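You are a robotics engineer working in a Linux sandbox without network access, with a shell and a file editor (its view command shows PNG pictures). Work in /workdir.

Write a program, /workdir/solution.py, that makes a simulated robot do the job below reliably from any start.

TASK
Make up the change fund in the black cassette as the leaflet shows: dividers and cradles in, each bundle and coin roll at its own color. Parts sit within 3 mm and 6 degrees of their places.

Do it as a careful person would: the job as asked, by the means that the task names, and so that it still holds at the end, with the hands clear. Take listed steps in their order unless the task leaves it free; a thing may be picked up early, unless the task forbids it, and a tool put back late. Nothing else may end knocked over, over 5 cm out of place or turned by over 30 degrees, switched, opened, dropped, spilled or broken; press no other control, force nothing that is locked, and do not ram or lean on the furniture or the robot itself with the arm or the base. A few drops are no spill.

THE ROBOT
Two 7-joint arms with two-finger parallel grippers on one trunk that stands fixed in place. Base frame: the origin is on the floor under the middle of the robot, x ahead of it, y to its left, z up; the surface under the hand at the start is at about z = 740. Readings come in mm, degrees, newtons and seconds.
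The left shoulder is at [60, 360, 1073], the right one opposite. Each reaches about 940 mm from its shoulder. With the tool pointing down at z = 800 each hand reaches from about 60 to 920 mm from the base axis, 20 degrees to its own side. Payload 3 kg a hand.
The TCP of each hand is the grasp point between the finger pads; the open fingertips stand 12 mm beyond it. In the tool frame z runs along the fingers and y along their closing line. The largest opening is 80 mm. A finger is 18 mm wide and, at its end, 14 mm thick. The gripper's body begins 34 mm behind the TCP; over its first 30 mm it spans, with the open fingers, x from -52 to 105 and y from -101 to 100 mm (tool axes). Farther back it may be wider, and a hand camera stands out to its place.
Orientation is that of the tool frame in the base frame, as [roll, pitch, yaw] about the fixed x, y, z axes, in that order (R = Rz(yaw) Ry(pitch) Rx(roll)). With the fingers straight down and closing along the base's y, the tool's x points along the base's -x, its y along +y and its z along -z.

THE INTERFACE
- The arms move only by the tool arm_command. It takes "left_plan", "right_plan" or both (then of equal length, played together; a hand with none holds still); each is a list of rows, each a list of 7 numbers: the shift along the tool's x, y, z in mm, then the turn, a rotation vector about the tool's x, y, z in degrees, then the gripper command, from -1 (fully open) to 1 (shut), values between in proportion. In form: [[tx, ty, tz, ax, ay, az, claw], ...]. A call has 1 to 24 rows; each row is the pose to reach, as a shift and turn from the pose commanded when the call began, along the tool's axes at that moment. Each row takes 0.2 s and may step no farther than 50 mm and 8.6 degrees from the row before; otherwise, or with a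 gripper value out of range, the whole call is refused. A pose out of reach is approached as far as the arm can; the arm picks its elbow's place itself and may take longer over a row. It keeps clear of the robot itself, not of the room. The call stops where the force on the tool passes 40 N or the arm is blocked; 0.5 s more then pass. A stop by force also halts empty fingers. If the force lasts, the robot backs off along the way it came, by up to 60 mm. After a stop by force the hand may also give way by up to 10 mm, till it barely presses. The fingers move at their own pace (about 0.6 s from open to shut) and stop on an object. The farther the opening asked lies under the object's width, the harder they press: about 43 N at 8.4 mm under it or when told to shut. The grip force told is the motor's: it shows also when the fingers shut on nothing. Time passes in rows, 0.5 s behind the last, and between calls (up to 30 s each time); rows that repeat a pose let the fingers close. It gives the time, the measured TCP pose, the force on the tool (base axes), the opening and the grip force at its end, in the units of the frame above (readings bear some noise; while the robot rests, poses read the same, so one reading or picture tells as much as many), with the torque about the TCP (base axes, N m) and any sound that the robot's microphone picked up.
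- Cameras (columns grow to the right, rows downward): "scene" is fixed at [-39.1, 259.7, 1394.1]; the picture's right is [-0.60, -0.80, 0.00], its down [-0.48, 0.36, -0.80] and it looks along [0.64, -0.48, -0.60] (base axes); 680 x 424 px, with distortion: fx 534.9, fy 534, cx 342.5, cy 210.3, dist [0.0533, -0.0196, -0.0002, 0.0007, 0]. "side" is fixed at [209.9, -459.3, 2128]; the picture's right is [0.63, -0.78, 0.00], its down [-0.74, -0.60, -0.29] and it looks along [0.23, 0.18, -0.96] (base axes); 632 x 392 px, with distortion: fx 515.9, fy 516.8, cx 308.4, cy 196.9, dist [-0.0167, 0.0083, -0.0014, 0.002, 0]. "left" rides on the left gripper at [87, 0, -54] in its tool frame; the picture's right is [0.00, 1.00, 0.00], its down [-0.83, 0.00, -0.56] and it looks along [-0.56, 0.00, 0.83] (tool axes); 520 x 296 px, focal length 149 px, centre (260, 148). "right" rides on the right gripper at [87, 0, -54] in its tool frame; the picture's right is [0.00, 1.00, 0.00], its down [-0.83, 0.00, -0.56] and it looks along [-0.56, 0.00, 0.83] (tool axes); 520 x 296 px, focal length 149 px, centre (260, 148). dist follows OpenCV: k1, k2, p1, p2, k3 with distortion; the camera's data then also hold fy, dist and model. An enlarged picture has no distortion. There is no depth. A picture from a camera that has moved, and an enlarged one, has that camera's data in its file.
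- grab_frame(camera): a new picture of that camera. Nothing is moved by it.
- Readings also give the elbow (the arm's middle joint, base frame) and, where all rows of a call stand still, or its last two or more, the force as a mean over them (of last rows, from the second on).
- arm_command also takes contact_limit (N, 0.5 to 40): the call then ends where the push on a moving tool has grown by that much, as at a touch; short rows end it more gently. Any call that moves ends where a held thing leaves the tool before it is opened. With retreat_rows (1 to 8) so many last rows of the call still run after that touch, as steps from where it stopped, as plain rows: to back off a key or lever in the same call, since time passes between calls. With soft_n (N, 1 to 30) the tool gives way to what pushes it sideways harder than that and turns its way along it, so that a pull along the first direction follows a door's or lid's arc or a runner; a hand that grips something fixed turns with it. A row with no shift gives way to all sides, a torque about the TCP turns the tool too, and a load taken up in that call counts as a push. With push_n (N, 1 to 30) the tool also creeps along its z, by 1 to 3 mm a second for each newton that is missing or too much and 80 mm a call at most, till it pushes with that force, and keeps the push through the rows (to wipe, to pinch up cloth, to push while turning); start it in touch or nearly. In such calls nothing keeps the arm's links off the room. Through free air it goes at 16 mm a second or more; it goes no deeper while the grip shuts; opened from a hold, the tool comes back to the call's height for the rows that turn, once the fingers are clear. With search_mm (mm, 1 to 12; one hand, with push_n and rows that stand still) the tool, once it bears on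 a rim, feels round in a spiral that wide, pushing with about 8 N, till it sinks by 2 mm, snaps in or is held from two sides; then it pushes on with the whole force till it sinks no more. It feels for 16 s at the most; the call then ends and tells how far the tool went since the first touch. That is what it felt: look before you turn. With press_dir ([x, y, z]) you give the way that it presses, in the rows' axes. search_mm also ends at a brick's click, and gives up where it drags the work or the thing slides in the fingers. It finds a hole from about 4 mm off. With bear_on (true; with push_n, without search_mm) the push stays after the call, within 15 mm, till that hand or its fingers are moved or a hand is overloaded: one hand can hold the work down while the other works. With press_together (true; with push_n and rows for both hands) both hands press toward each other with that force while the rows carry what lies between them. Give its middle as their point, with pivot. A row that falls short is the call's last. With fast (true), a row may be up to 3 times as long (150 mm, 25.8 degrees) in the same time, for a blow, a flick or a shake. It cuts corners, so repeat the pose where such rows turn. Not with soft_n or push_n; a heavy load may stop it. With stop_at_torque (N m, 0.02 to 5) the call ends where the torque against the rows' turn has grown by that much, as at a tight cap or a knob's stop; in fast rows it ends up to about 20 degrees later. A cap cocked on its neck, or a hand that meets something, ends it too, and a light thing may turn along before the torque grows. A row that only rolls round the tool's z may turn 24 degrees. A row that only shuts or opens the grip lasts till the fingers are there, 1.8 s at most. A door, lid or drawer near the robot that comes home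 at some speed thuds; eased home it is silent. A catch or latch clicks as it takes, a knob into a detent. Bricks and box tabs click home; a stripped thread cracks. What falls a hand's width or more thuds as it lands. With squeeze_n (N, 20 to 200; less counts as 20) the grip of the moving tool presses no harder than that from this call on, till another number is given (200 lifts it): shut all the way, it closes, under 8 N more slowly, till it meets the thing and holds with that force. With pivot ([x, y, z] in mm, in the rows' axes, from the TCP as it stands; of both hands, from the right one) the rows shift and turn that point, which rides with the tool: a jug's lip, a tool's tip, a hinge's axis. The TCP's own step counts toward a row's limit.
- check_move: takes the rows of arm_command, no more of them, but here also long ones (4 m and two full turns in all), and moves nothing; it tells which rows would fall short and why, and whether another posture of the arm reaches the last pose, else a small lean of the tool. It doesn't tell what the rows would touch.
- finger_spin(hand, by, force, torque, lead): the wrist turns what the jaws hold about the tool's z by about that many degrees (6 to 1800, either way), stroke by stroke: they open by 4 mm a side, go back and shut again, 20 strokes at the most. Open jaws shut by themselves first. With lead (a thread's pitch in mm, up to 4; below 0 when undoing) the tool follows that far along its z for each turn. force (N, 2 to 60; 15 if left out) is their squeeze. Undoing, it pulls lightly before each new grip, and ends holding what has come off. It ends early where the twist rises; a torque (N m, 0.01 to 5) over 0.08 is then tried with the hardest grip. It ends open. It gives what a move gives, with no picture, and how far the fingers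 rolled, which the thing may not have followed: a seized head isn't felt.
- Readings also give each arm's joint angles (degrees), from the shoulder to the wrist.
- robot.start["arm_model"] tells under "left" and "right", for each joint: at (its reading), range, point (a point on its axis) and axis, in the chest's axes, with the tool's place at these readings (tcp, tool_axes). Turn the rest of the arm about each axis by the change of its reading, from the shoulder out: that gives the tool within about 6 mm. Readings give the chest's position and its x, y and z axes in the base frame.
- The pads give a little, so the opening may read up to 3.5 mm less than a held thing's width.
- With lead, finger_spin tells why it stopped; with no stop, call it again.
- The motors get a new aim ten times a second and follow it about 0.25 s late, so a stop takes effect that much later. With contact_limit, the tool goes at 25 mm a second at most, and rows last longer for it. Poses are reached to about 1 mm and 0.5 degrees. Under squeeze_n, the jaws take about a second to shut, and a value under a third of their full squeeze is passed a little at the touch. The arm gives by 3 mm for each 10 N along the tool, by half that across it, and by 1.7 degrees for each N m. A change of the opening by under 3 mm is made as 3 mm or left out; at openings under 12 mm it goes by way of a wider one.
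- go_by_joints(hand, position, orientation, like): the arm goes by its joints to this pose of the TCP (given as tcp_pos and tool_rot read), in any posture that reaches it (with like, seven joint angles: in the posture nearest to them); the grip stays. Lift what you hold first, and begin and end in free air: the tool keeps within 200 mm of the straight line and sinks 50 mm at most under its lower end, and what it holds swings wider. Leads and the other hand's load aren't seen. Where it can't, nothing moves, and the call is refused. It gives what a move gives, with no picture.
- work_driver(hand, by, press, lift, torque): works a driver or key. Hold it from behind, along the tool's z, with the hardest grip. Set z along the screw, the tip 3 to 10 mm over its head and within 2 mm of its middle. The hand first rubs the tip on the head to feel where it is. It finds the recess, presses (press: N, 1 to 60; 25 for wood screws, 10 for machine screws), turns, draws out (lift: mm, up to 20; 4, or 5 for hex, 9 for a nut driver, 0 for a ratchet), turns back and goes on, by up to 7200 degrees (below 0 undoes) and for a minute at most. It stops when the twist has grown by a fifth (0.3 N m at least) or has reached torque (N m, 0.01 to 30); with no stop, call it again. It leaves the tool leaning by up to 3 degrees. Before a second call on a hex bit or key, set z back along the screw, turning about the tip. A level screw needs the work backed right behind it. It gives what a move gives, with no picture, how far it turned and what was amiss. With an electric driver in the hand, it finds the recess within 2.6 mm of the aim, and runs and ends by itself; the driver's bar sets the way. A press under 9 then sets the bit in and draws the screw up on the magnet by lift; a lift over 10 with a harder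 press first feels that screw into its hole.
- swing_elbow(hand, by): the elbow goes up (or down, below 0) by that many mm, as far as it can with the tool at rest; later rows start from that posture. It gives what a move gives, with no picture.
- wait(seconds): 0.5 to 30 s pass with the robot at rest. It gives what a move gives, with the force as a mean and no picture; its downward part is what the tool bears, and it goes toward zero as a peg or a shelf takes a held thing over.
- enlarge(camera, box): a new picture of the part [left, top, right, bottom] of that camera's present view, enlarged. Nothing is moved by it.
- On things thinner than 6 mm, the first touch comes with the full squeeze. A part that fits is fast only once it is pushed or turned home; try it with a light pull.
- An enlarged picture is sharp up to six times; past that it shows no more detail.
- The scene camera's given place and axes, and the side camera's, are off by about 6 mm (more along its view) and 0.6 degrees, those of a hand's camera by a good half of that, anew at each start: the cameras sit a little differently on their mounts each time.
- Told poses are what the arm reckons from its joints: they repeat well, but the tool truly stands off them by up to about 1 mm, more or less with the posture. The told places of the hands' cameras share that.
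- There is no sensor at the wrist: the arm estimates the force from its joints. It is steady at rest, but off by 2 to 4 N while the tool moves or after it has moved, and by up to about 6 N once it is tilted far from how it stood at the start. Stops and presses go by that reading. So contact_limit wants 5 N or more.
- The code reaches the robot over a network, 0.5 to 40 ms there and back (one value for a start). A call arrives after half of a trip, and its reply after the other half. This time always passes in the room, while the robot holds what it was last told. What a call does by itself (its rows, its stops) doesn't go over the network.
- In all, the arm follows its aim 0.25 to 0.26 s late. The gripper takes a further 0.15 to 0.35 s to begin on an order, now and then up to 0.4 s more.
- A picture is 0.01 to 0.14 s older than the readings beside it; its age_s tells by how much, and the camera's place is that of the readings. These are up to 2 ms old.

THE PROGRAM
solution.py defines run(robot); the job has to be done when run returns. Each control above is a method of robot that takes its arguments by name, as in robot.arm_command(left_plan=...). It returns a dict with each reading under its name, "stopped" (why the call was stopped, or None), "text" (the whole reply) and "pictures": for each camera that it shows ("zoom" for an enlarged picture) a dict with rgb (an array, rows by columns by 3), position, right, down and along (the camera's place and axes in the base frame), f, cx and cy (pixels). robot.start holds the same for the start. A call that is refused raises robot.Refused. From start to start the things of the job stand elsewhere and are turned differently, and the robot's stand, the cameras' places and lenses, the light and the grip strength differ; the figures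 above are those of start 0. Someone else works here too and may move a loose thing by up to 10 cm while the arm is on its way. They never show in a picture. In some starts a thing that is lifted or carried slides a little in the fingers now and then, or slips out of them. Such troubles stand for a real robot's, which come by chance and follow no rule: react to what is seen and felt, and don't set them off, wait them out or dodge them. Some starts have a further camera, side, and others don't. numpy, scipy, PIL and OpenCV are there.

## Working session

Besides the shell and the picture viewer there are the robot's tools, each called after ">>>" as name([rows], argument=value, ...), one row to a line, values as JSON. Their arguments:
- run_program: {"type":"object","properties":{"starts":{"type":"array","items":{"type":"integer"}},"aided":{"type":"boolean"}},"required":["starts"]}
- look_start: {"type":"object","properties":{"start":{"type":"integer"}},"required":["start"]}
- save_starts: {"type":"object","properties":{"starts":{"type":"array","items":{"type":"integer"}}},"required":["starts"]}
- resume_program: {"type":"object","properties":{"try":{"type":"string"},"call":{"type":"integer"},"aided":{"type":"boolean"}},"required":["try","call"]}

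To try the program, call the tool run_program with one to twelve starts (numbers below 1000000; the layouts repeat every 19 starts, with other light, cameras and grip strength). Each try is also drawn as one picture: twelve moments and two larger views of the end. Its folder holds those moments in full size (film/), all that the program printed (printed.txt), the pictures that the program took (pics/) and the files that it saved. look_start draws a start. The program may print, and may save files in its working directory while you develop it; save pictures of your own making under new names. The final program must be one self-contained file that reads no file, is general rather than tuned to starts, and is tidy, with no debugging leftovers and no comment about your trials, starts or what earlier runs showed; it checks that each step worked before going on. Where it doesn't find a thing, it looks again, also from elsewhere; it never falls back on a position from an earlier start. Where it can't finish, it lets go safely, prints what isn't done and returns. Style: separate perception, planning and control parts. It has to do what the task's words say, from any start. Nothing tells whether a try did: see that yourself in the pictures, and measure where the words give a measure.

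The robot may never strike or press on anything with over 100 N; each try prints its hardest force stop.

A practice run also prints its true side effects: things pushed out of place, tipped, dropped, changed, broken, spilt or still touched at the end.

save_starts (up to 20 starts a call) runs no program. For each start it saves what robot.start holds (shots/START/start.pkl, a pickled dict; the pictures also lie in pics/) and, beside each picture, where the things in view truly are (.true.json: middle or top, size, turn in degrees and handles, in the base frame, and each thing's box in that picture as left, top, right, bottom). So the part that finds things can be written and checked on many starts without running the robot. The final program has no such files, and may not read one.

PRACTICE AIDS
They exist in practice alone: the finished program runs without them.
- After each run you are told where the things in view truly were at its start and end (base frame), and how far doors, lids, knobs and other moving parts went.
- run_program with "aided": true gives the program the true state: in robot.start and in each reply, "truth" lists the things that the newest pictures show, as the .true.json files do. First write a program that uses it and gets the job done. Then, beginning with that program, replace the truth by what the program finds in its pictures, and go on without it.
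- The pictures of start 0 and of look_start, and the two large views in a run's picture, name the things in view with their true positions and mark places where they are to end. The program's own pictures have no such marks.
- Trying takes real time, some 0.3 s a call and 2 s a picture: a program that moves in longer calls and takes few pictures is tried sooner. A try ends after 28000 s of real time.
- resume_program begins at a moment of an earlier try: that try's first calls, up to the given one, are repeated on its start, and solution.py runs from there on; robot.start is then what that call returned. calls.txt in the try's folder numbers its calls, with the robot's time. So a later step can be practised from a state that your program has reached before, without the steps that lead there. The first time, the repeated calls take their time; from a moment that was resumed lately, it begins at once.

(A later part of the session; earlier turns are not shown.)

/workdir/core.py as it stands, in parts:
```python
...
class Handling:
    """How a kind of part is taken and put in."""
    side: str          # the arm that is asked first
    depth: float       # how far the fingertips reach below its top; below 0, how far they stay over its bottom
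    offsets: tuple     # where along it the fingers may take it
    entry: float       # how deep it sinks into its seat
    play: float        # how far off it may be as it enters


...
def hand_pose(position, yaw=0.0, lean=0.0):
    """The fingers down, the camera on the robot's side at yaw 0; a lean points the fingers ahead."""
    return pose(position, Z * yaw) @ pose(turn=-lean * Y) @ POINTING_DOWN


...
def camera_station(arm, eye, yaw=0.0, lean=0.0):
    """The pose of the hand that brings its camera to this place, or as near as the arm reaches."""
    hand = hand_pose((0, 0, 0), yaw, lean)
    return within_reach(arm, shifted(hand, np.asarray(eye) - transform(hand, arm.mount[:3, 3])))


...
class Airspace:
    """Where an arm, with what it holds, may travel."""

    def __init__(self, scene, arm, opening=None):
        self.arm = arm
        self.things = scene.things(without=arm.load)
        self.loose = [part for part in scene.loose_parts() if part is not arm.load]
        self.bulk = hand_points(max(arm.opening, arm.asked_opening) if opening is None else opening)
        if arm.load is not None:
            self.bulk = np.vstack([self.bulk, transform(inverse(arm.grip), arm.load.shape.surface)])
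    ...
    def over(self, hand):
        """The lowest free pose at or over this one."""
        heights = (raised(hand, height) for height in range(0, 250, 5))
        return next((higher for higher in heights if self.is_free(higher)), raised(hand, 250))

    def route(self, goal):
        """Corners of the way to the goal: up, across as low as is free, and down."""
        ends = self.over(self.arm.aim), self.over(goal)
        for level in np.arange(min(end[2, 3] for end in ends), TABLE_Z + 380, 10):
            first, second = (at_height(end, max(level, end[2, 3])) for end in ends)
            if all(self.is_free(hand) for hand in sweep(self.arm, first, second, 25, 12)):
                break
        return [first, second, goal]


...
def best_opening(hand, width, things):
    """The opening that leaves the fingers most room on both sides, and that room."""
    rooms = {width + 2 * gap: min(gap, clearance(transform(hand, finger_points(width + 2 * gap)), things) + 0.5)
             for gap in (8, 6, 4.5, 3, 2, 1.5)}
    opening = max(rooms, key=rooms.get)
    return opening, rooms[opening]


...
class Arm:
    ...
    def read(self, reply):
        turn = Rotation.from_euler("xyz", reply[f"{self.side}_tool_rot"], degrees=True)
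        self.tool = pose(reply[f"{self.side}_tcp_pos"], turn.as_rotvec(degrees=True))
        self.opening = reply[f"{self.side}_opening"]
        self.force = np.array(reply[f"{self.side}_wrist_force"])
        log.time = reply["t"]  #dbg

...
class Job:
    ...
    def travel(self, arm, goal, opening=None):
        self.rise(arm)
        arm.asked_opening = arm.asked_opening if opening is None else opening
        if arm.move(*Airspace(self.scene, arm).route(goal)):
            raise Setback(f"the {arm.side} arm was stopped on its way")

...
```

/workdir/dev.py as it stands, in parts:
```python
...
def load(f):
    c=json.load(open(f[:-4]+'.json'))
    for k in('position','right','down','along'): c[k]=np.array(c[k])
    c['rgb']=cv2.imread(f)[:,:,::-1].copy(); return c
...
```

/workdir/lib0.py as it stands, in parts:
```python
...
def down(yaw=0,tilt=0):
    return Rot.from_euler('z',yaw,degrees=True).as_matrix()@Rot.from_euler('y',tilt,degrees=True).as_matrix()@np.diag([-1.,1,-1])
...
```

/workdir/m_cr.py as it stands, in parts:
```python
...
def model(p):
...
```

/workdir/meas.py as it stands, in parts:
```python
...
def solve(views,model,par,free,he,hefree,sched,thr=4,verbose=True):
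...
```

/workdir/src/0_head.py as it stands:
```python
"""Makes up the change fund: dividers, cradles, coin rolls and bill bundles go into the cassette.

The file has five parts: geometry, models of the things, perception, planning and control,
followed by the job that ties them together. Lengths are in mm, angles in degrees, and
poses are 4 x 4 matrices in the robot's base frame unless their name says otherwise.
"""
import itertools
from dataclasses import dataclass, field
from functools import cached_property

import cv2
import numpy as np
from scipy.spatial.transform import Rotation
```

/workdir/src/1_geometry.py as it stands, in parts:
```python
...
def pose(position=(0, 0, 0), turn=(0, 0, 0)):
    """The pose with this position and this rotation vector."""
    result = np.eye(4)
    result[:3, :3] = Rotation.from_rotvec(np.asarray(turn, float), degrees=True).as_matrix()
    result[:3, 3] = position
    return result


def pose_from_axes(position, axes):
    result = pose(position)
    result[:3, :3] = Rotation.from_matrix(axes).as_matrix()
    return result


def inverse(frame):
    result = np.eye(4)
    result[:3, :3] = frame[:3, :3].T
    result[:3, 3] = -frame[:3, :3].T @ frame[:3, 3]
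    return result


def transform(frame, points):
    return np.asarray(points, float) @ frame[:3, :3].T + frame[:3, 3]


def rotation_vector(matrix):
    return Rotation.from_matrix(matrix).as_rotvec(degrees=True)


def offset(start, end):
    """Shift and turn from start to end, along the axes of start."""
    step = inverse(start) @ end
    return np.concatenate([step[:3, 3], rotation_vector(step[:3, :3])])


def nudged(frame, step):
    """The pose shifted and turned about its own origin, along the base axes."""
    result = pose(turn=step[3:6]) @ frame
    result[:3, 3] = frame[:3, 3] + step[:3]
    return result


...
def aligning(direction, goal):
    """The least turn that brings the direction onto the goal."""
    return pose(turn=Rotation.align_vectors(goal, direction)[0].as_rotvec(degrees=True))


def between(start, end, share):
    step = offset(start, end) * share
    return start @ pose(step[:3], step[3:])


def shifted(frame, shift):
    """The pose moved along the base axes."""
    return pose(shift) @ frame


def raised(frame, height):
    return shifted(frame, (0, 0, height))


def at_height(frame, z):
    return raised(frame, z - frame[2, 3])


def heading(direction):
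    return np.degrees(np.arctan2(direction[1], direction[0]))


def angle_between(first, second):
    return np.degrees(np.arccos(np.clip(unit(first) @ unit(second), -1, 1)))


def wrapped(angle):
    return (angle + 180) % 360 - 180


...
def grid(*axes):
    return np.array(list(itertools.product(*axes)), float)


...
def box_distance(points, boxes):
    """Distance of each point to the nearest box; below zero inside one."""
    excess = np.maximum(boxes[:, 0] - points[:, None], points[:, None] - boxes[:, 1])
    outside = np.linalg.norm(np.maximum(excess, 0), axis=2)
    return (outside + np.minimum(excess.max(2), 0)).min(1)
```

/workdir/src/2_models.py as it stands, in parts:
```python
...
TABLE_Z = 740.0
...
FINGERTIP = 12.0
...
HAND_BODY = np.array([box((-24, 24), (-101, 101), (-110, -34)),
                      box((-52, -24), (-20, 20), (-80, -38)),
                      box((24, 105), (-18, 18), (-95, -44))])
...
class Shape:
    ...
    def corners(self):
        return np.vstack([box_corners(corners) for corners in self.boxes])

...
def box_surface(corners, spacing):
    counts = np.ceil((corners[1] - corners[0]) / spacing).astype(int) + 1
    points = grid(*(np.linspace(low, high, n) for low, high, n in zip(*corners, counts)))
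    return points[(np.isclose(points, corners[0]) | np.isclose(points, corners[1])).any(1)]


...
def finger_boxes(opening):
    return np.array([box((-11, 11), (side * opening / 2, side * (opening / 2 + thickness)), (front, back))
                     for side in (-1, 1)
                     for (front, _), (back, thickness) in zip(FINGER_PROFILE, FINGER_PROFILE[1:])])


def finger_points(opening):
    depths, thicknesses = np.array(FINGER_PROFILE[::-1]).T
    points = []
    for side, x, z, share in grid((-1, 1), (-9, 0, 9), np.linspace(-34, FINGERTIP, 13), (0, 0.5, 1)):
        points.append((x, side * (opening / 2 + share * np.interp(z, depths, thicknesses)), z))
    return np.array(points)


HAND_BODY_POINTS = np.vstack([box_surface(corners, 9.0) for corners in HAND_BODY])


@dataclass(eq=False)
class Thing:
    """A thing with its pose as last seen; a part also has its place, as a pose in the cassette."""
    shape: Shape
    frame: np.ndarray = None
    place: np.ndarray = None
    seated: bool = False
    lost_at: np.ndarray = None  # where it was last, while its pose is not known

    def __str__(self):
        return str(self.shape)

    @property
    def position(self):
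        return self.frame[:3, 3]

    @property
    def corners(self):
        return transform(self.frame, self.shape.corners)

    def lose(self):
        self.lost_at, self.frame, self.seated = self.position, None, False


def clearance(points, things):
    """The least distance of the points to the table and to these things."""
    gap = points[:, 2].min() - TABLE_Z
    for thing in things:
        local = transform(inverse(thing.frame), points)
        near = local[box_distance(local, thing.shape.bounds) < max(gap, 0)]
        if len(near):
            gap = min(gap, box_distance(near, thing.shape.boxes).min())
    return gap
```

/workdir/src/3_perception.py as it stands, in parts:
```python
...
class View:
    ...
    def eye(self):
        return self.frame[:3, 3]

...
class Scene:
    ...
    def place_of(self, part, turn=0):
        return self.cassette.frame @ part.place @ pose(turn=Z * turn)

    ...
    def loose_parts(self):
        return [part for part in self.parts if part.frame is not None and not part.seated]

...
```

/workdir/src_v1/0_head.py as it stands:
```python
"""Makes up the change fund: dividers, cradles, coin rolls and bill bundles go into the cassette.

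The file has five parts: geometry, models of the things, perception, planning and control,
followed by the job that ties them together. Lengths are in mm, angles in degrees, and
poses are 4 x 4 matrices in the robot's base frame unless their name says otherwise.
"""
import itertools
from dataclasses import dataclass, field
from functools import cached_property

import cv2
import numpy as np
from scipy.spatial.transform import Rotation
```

```bash
cd /workdir && python3 - <<'E'
import pickle,numpy as np
s=pickle.load(open('shots/0/start.pkl','rb'))
for k in('left','right'):
    print(k,{a:np.round(b,3).tolist() for a,b in s['arm_model'][k].items()})
E
python3 - <<'E'
p='/workdir/src/1_geometry.py'; s=open(p).read()
s=s.replace('Rotation.from_rotvec(np.asarray(turn, float), degrees=True).as_matrix()','cv2.Rodrigues(np.radians(np.asarray(turn, float)))[0]')
open(p,'w').write(s)
E
cat > src/4_planning.py <<'E'

# ======================================================================================
# Planning
# ======================================================================================

POINTING_DOWN = pose(turn=180 * Y)
MAX_OPENING = 80.0
TRAVEL_ROOM = 22.0
STRAY = 100.0      # how far a loose part may have been moved since it was seen
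AMPLE = 4.0        # more room than this around the fingers is no better
MAX_TILT = 36.0    # of a hand that takes something up
MEETING_POINT = np.array([480.0, 0.0, TABLE_Z + 190])


# ---- Reach ---------------------------------------------------------------------------

class Kinematics:
    """The chain of an arm's joints, as the robot tells it."""
    READY = np.array([0.0, 10.0, 0.0, 120.0, 0.0, 50.0, 0.0])
    PLACING = [0, 1, 3, 4, 5]  # the joints that place the tool's axis while the elbow stays up
    MARGIN, LEAST_BEND = 10.0, 48.0

    def __init__(self, model, chest):
        self.axes, self.points = np.array(model["axis"]) @ chest[:3, :3].T, transform(chest, model["point"])
        self.angles = np.array(model["at"])
        self.tool = chest @ pose_from_axes(model["tcp"], np.array(model["tool_axes"]).T)
        self.low, self.high = np.array(model["range"]).T + [[self.MARGIN], [-self.MARGIN]]
        self.low[3] = self.LEAST_BEND
        self.shoulder = self.points[0]
        self.wrist_sense = np.sign(self.axes[6] @ self.tool[:3, 2])

    def forward(self, joints):
        """The tool's pose at these angles, with each joint's axis and a point on it."""
        motion, axes, points = np.eye(4), [], []
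        for axis, point, angle in zip(self.axes, self.points, joints - self.angles):
            axes.append(motion[:3, :3] @ axis)
            points.append(transform(motion, point))
            motion = motion @ pose(point, axis * angle) @ pose(-point)
        return motion @ self.tool, np.array(axes), np.array(points)

    def posture(self, hand):
        """The angles that come nearest to the pose, and whether they reach it well within their ranges."""
        joints, marks = self.READY.copy(), np.array([0 * Z, -200 * Z])
        for _ in range(25):
            tool, axes, points = self.forward(joints)
            reached = transform(tool, marks)
            miss = (transform(hand, marks) - reached).ravel()
            if np.abs(miss).max() < 1:
                break
            slopes = np.radians(np.cross(axes[:, None], reached - points[:, None])).reshape(7, 6)[self.PLACING]
            step = np.linalg.solve(slopes @ slopes.T + 0.03 * np.eye(5), slopes @ miss)
            joints[self.PLACING] += step * min(1.0, 30 / np.abs(step).max())
            joints = np.clip(joints, self.low, self.high)
        middle = (self.low[6] + self.high[6]) / 2
        joints[6] = middle + wrapped(self.wrist_sense * heading(tool[:3, :3].T @ hand[:3, 0]) - middle)
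        return joints, np.abs(miss).max() < 1 and self.low[6] < joints[6] < self.high[6]

    def strain(self, *hands):
        """How far the wrist is twisted in these poses; inf if one of them is out of reach."""
        postures = (self.posture(hand) for hand in hands)
        return max(abs(joints[6]) if reached else np.inf for joints, reached in postures)

    def reaches(self, *hands):
        return self.strain(*hands) < np.inf


def hand_pose(position, yaw=0.0, lean=0.0):
    """The fingers down, the camera on the robot's side at yaw 0; a lean points the fingers ahead."""
    return pose(position, Z * yaw) @ pose(turn=-lean * Y) @ POINTING_DOWN


def backed_off(hand, distance):
    return hand @ pose(-Z * distance)


def tilt(hand):
    return angle_between(hand[:3, 2], -Z)


def camera_station(arm, eye, yaw=0.0, lean=0.0):
    """The pose of the hand that brings its camera to this place, or as near as the arm reaches."""
    hand = hand_pose((0, 0, 0), yaw, lean)
    hand = shifted(hand, np.asarray(eye) - transform(hand, arm.mount[:3, 3]))
    inward = (arm.kinematics.shoulder + 450 * X - hand[:3, 3]) * (1, 1, 0)
    steps = [shifted(hand, inward * share) for share in np.linspace(0, 1, 30)]
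    return next((step for step in steps if arm.kinematics.reaches(step)), steps[-1])


def sweep(arm, start, end, step, turn_step):
    """Poses on the straight line to end, easing in and out, spinning the way round that the wrist can."""
    swing = rotation_vector(aligning(start[:3, 2], end[:3, 2])[:3, :3])
    shift = end[:3, 3] - start[:3, 3]
    spin = offset(nudged(start, np.append(shift, swing)), end)[5]
    wrist = (arm.kinematics.posture(end)[0] - arm.kinematics.posture(start)[0])[6] * arm.kinematics.wrist_sense
    spin += 360 * round((wrist - spin) / 360)
    rows = np.ceil(1.3 * max(np.linalg.norm(shift) / step, (np.linalg.norm(swing) + abs(spin)) / turn_step, 0.1))
    shares = np.arange(1, rows + 1) / rows
    shares -= 0.3 * np.sin(2 * np.pi * shares) / (2 * np.pi)
    return [nudged(start, np.append(shift, swing) * share) @ pose(turn=Z * spin * share) for share in shares]


# ---- Travel --------------------------------------------------------------------------

class Airspace:
    """Where an arm, with what it holds, may travel."""

    def __init__(self, scene, arm, opening=None):
        self.arm = arm
        self.things = scene.things(without=arm.load)
        self.loose = [part for part in scene.loose_parts() if part is not arm.load and not part.held]
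        self.bulk = hand_points(max(arm.opening, arm.asked_opening) if opening is None else opening)
        if arm.load is not None:
            self.bulk = np.vstack([self.bulk, transform(inverse(arm.grip), arm.load.shape.surface)])

    def is_free(self, hand):
        points = transform(hand, self.bulk)
        for part in self.loose:
            near = np.linalg.norm(points[:, :2] - part.position[:2], axis=1) < part.shape.size[0] / 2 + STRAY
            if (points[near, 2] < part.corners[:, 2].max() + TRAVEL_ROOM).any():
                return False
        return clearance(points, self.things) >= TRAVEL_ROOM

    def over(self, hand):
        """The lowest free pose at or over this one."""
        heights = (raised(hand, height) for height in range(0, 250, 5))
        return next((higher for higher in heights if self.is_free(higher)), raised(hand, 250))

    def route(self, goal):
        """Corners of the way to the goal: up, across as low as is free, and down."""
        ends = self.over(self.arm.aim), self.over(goal)
        lowest = min(end[2, 3] for end in ends)
        for level in np.arange(lowest, max(lowest + 1, TABLE_Z + 380), 10):
            first, second = (at_height(end, max(level, end[2, 3])) for end in ends)
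            if all(self.is_free(hand) for hand in sweep(self.arm, first, second, 25, 12)):
                break
        return [first, second, goal]


# ---- Grasps --------------------------------------------------------------------------

@dataclass
class Handling:
    """How a kind of part is taken and put in."""
    side: str          # the arm that is asked first
    depth: float       # how far the fingertips reach below its top, if it is that thick
    offsets: tuple     # where along it the fingers may take it, the best place first
    entry: float       # how deep it sinks into its seat
    play: float        # how far off it may be as it enters


HANDLING = {"divider": Handling("left", 13.0, (0, -20, 20, -45, 45, -64, 64), 34.0, 0.6),
            "bundle": Handling("left", 16.0, (0, -20, 20, -45, 45, -64, 64), 44.0, 1.0),
            "cradle": Handling("right", 14.0, (27, -27, 35, -35), 10.0, 0.8),
            "roll": Handling("right", 25.0, (0, -4, 4, -22, 22), 11.5, 0.7)}

# The turns that bring each side of a part up; there are two ways to close the fingers on an end.
SIDES_UP = [pose(turn=X * angle) for angle in (0, 90, -90, 180)]
SIDES_UP += [pose(turn=Z * spin) @ pose(turn=Y * angle) for spin in (0, 90) for angle in (90, -90)]


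@dataclass
class Grasp:
    grip: np.ndarray     # the hand's pose in the part once it holds it
    taking: np.ndarray   # the same before the fingers shut, which may right a leaning part
    width: float         # between the shut fingers
    span: float          # that the open fingers must clear
    depth: float
    cost: float


@cache
def grasps_of(shape):
    """All ways to take a part, the plainest first."""
    handling, grasps = HANDLING[shape.kind], []
    for side in SIDES_UP[:1] if shape.kind == "roll" else SIDES_UP:
        length, width, height = np.abs(side[:3, :3]) @ shape.size
        offsets = [x for x in handling.offsets if abs(x) < length / 2 - 9] or [0]
        skews = (0,) if shape.kind == "roll" else (0, 10, -10) if width > height else (0, 10, -10, 20, -20, 30, -30)
        for x, lean, skew, spared in itertools.product(offsets, np.arange(-28, 29, 7), skews, (0, 4)):
            sine, cosine = abs(np.sin(np.radians(skew))), np.cos(np.radians(skew))
            span = width * cosine + 2 * height * sine
            depth = min(handling.depth, height - 2) - spared
            tips = height * cosine - width / 2 * sine - depth
            level = tips + FINGERTIP * np.cos(np.radians(lean)) + 9 * abs(np.sin(np.radians(lean)))
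            cost = 0.15 * abs(lean) + 0.3 * offsets.index(x) + 0.2 * abs(skew) + 0.8 * spared
            for yaw in (0, 180) if span < MAX_OPENING - 5 else ():
                hand = pose(turn=Z * yaw) @ hand_pose((x, 0, level), 0, lean)
                grip, taking = (inverse(side) @ pose(-Z * height / 2, X * turn) @ hand for turn in (0, skew))
                grasps.append(Grasp(grip, taking, width, span, height - tips, cost))
    return sorted(grasps, key=lambda grasp: grasp.cost)


def is_from_above(grip):
    """Whether the hand holds the part by its sides from its top, as it must to put it in."""
    return abs(grip[1, 1]) > 0.9 and grip[2, 2] < -0.7


def best_opening(hand, span, things):
    """The opening that leaves the fingers most room on both sides, and that room."""
    gaps = [gap for gap in (8, 6, 4.5, 3, 2, 1.5) if span + 2 * gap <= MAX_OPENING]
    rooms = [min(gap, clearance(transform(hand, finger_points(span + 2 * gap)), things) + 0.5) for gap in gaps]
    best = np.argmax(np.array(rooms) + 0.01 * np.array(gaps))
    return span + 2 * gaps[best], rooms[best]


def body_room(hand, things):
    return clearance(transform(hand, HAND_BODY_POINTS), things) / 3


def plan_put(scene, arm, part, grip, width):
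    """How well the arm can put the part in with this grip, and which way round; -inf if it cannot."""
    things, options = scene.things(without=part), [(-np.inf, 0)]
    for turn in (0, 180):
        hand = scene.place_of(part, turn) @ grip
        room = min(clearance(transform(hand, finger_points(width)), things) + 0.5, body_room(hand, things), AMPLE)
        if room >= 0:
            options.append((room - 0.02 * arm.kinematics.strain(hand, raised(hand, 90)), turn))
    return max(options)


@dataclass
class Pick:
    arm: object
    grasp: Grasp
    opening: float


def plan_pick(scene, arms, part, frame):
    """The best way for one of the arms to take the part from this pose and get it on; None if there is none."""
    things, best, best_score = scene.things(without=part), None, -np.inf
    for grasp in grasps_of(part.shape):
        hand = frame @ grasp.taking
        promise = 2 * AMPLE - grasp.cost - (0 if is_from_above(grasp.grip) else 8)
        if promise <= best_score or hand[2, 2] > -np.cos(np.radians(MAX_TILT)):
            continue
        room = min(body_room(hand, things), AMPLE)
        if room < 0:
            continue
        opening, finger_room = best_opening(hand, grasp.span, things)
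        promise += min(room, finger_room) - AMPLE
        for arm, other in (arms, arms[::-1]) if finger_room >= 0 else ():
            score = promise - (0 if arm.side == HANDLING[part.shape.kind].side else 3)
            if score > best_score:
                score -= 0.02 * arm.kinematics.strain(hand, raised(hand, 70))
            if score > best_score:
                score += prospect(scene, arm, other, part, grasp) - AMPLE
            if score > best_score:
                best, best_score = Pick(arm, grasp, opening), score
    return best


def prospect(scene, arm, other, part, grasp):
    """How good a way to its place the part has in this grasp: direct, by way of the table or of the other hand."""
    if is_from_above(grasp.grip):
        return max(plan_put(scene, arm, part, grasp.grip, grasp.width)[0], -12.0)
    handover = plan_handover(scene, arm, other, part, grasp.grip)
    return -np.inf if handover is None else handover.score


# ---- Turning a part by way of the other hand -----------------------------------------

@dataclass
class Handover:
    frame: np.ndarray   # of the part as the hands meet
    grasp: Grasp        # of the hand that takes over
    score: float


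def hands_apart(first, second):
    """The distance between two hands in these poses, their fingers wide open."""
    points = transform(inverse(first) @ second, hand_points(MAX_OPENING)[::3])
    return box_distance(points, np.vstack([HAND_BODY, finger_boxes(MAX_OPENING), finger_boxes(0)])).min()


def meetings(giver, taker, giving, taking):
    """Poses of the part in which each hand comes from its own side, the most upright first."""
    frames = []
    for spin, swing, roll in grid(range(0, 360, 30), (0, 25, -25), (0, 15, -15)):
        turn = pose(turn=Z * swing) @ pose(turn=X * roll) @ pose(turn=Y * spin)
        frame = pose(MEETING_POINT) @ turn @ aligning(giving[:3, 2] - taking[:3, 2], Y * taker.sign)
        tilts = tilt(frame @ giving), tilt(frame @ taking)
        if max(tilts) < angle_between(giving[:3, 2], taking[:3, 2]) / 2 + 20:
            frames.append((max(tilts) + 0.3 * abs(swing) + 15 * (frame @ giving)[0, 0], frame))
    return [frame for _, frame in sorted(frames, key=lambda entry: entry[0])]


def plan_handover(scene, giver, taker, part, grip):
    """Where the other hand can take the part over from above; None if it cannot."""
    plain = (grasp for grasp in grasps_of(part.shape) if is_from_above(grasp.grip) and grasp.span == grasp.width)
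    apart = (grasp for grasp in plain if hands_apart(grip, grasp.grip) > 14)
    best = None
    for grasp in itertools.islice(apart, 4):
        score = max(plan_put(scene, taker, part, grasp.grip, grasp.width)[0], -8.0) - grasp.cost
        for frame in meetings(giver, taker, grip, grasp.grip)[:12] if best is None or score > best.score else ():
            hands = {giver: frame @ grip, taker: frame @ grasp.grip}
            if min(transform(hand, HAND_BODY_POINTS)[:, 2].min() for hand in hands.values()) < TABLE_Z + 100:
                continue
            strain = sum(arm.kinematics.strain(hand, backed_off(hand, 110)) for arm, hand in hands.items())
            if strain < np.inf:
                if best is None or score - 0.01 * strain > best.score:
                    best = Handover(frame, grasp, score - 0.01 * strain)
                break
    return best


# ---- Setting down and pushing --------------------------------------------------------

def plan_set_down(scene, arm, part):
    """A pose of the hand that stands its load on a free spot of the table before the robot; or None."""
    things = scene.things(without=part)
    bulk = np.vstack([hand_points(MAX_OPENING), transform(inverse(arm.grip), part.shape.surface)])
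    held = hand_pose((0, 0, 0)) @ inverse(arm.grip)
    up = max((sense * held[:3, axis] for axis in range(3) for sense in (1, -1)), key=lambda axis: axis[2])
    resting = aligning(up, Z) @ hand_pose((0, 0, 0))
    height = TABLE_Z - transform(resting @ inverse(arm.grip), part.shape.corners)[:, 2].min()
    spots = grid(range(430, 700, 30), range(-480, 481, 30))
    spots = spots[np.argsort(np.linalg.norm(spots - (MEETING_POINT[0], 0.5 * scene.cassette.position[1]), axis=1))]
    for (x, y), yaw in itertools.product(spots, (0, -60 * arm.sign)):
        hand = pose((x, y, height), Z * yaw) @ resting
        if distance_to(transform(hand, bulk), things, 25) >= 25 and arm.kinematics.reaches(hand, raised(hand, 90)):
            return hand
    return None


@dataclass
class Push:
    arm: object
    start: np.ndarray
    end: np.ndarray


def plan_push(scene, arms, part):
    """A push with shut fingers that gets the part away from what hems it in; None if there is no room for one."""
    things, points, pushes = scene.things(without=part), transform(part.frame, part.shape.surface), []
    ahead = heading(part.frame[:3, 0])
    for angle, distance in grid((ahead, ahead + 180, ahead + 90, ahead - 90), (32, 50)):
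        way = pose(turn=Z * angle)[:3, 0]
        beside = np.abs((points - part.position) @ np.cross(Z, way)) < 9
        rear = points[beside][(points[beside] @ way).argmin()]
        contact = part.position + way * ((rear - part.position) @ way)
        face = points[beside & (np.abs((points - rear) @ way) < 9)]
        contact[2] = max(face[:, 2].min() + 2.5, face[:, 2].max() - 14) + FINGERTIP
        moved = shifted(part.frame, way * distance)
        jam = clearance(points, things) - clearance(points + way * distance, things)
        for arm, yaw in itertools.product(arms, (0, 180, 90, -90)):
            start = hand_pose(contact - way * (15 if yaw % 180 == 0 else 21), angle + yaw)
            end = shifted(start, way * (distance + 6))
            path = (transform(between(start, end, share), hand_points(0)) for share in np.linspace(0, 1, 6))
            if min(clearance(bulk, things) for bulk in path) > 0.5 and arm.kinematics.reaches(start, end):
                frees = plan_pick(scene, arms, part, moved) is not None
                pushes.append((10 * frees - max(jam, 0) - 0.02 * distance, Push(arm, start, end)))
                break
    return max(pushes, key=lambda entry: entry[0], default=(0, None))[1]
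E
python3 - <<'E'
p='/workdir/src/2_models.py'; s=open(p).read()
a=s.index('def clearance(')
s=s[:a]+'''def distance_to(points, things, limit):
    """The least distance of the points to these things, if it is under the limit; below zero inside one."""
    for thing in things:
        local = transform(inverse(thing.frame), points)
        near = local[box_distance(local, thing.shape.bounds) < max(limit, 0)]
        if len(near):
            limit = min(limit, box_distance(near, thing.shape.boxes).min())
    return limit


def clearance(points, things):
    """The least distance of the points to the table and to these things."""
    return distance_to(points, things, points[:, 2].min() - TABLE_Z)
'''
s=s.replace('''def finger_points(opening):''','''@cache
def finger_points(opening):''')
s=s.replace('''HAND_BODY_POINTS = np.vstack([box_surface(corners, 9.0) for corners in HAND_BODY])
''','''HAND_BODY_POINTS = np.vstack([box_surface(corners, 9.0) for corners in HAND_BODY])


def hand_points(opening):
    return np.vstack([finger_points(opening), HAND_BODY_POINTS])
''')
s=s.replace('''    seated: bool = False
    lost_at''','''    seated: bool = False
    held: bool = False
    lost_at''')
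s=s.replace("self.lost_at, self.frame, self.seated = self.position, None, False","self.lost_at, self.frame, self.seated, self.held = self.position, None, False, False")
open(p,'w').write(s)
p='/workdir/src/0_head.py'; s=open(p).read()
s=s.replace('import cached_property','import cache, cached_property'); open(p,'w').write(s)
E
python3 --version
```

```text
Python 3.13.15Traceback (most recent call last):
  File "<stdin>", line 4, in <module>
    return _wrapfunc(a, 'round', decimals=decimals, out=out)
    return _wrapit(obj, method, *args, **kwds)
    result = getattr(arr, method)(*args, **kwds)
numpy._core._exceptions._UFuncOutputCastingError: Cannot cast ufunc 'multiply' output from dtype('float64') to dtype('bool') with casting rule 'same_kind'
```

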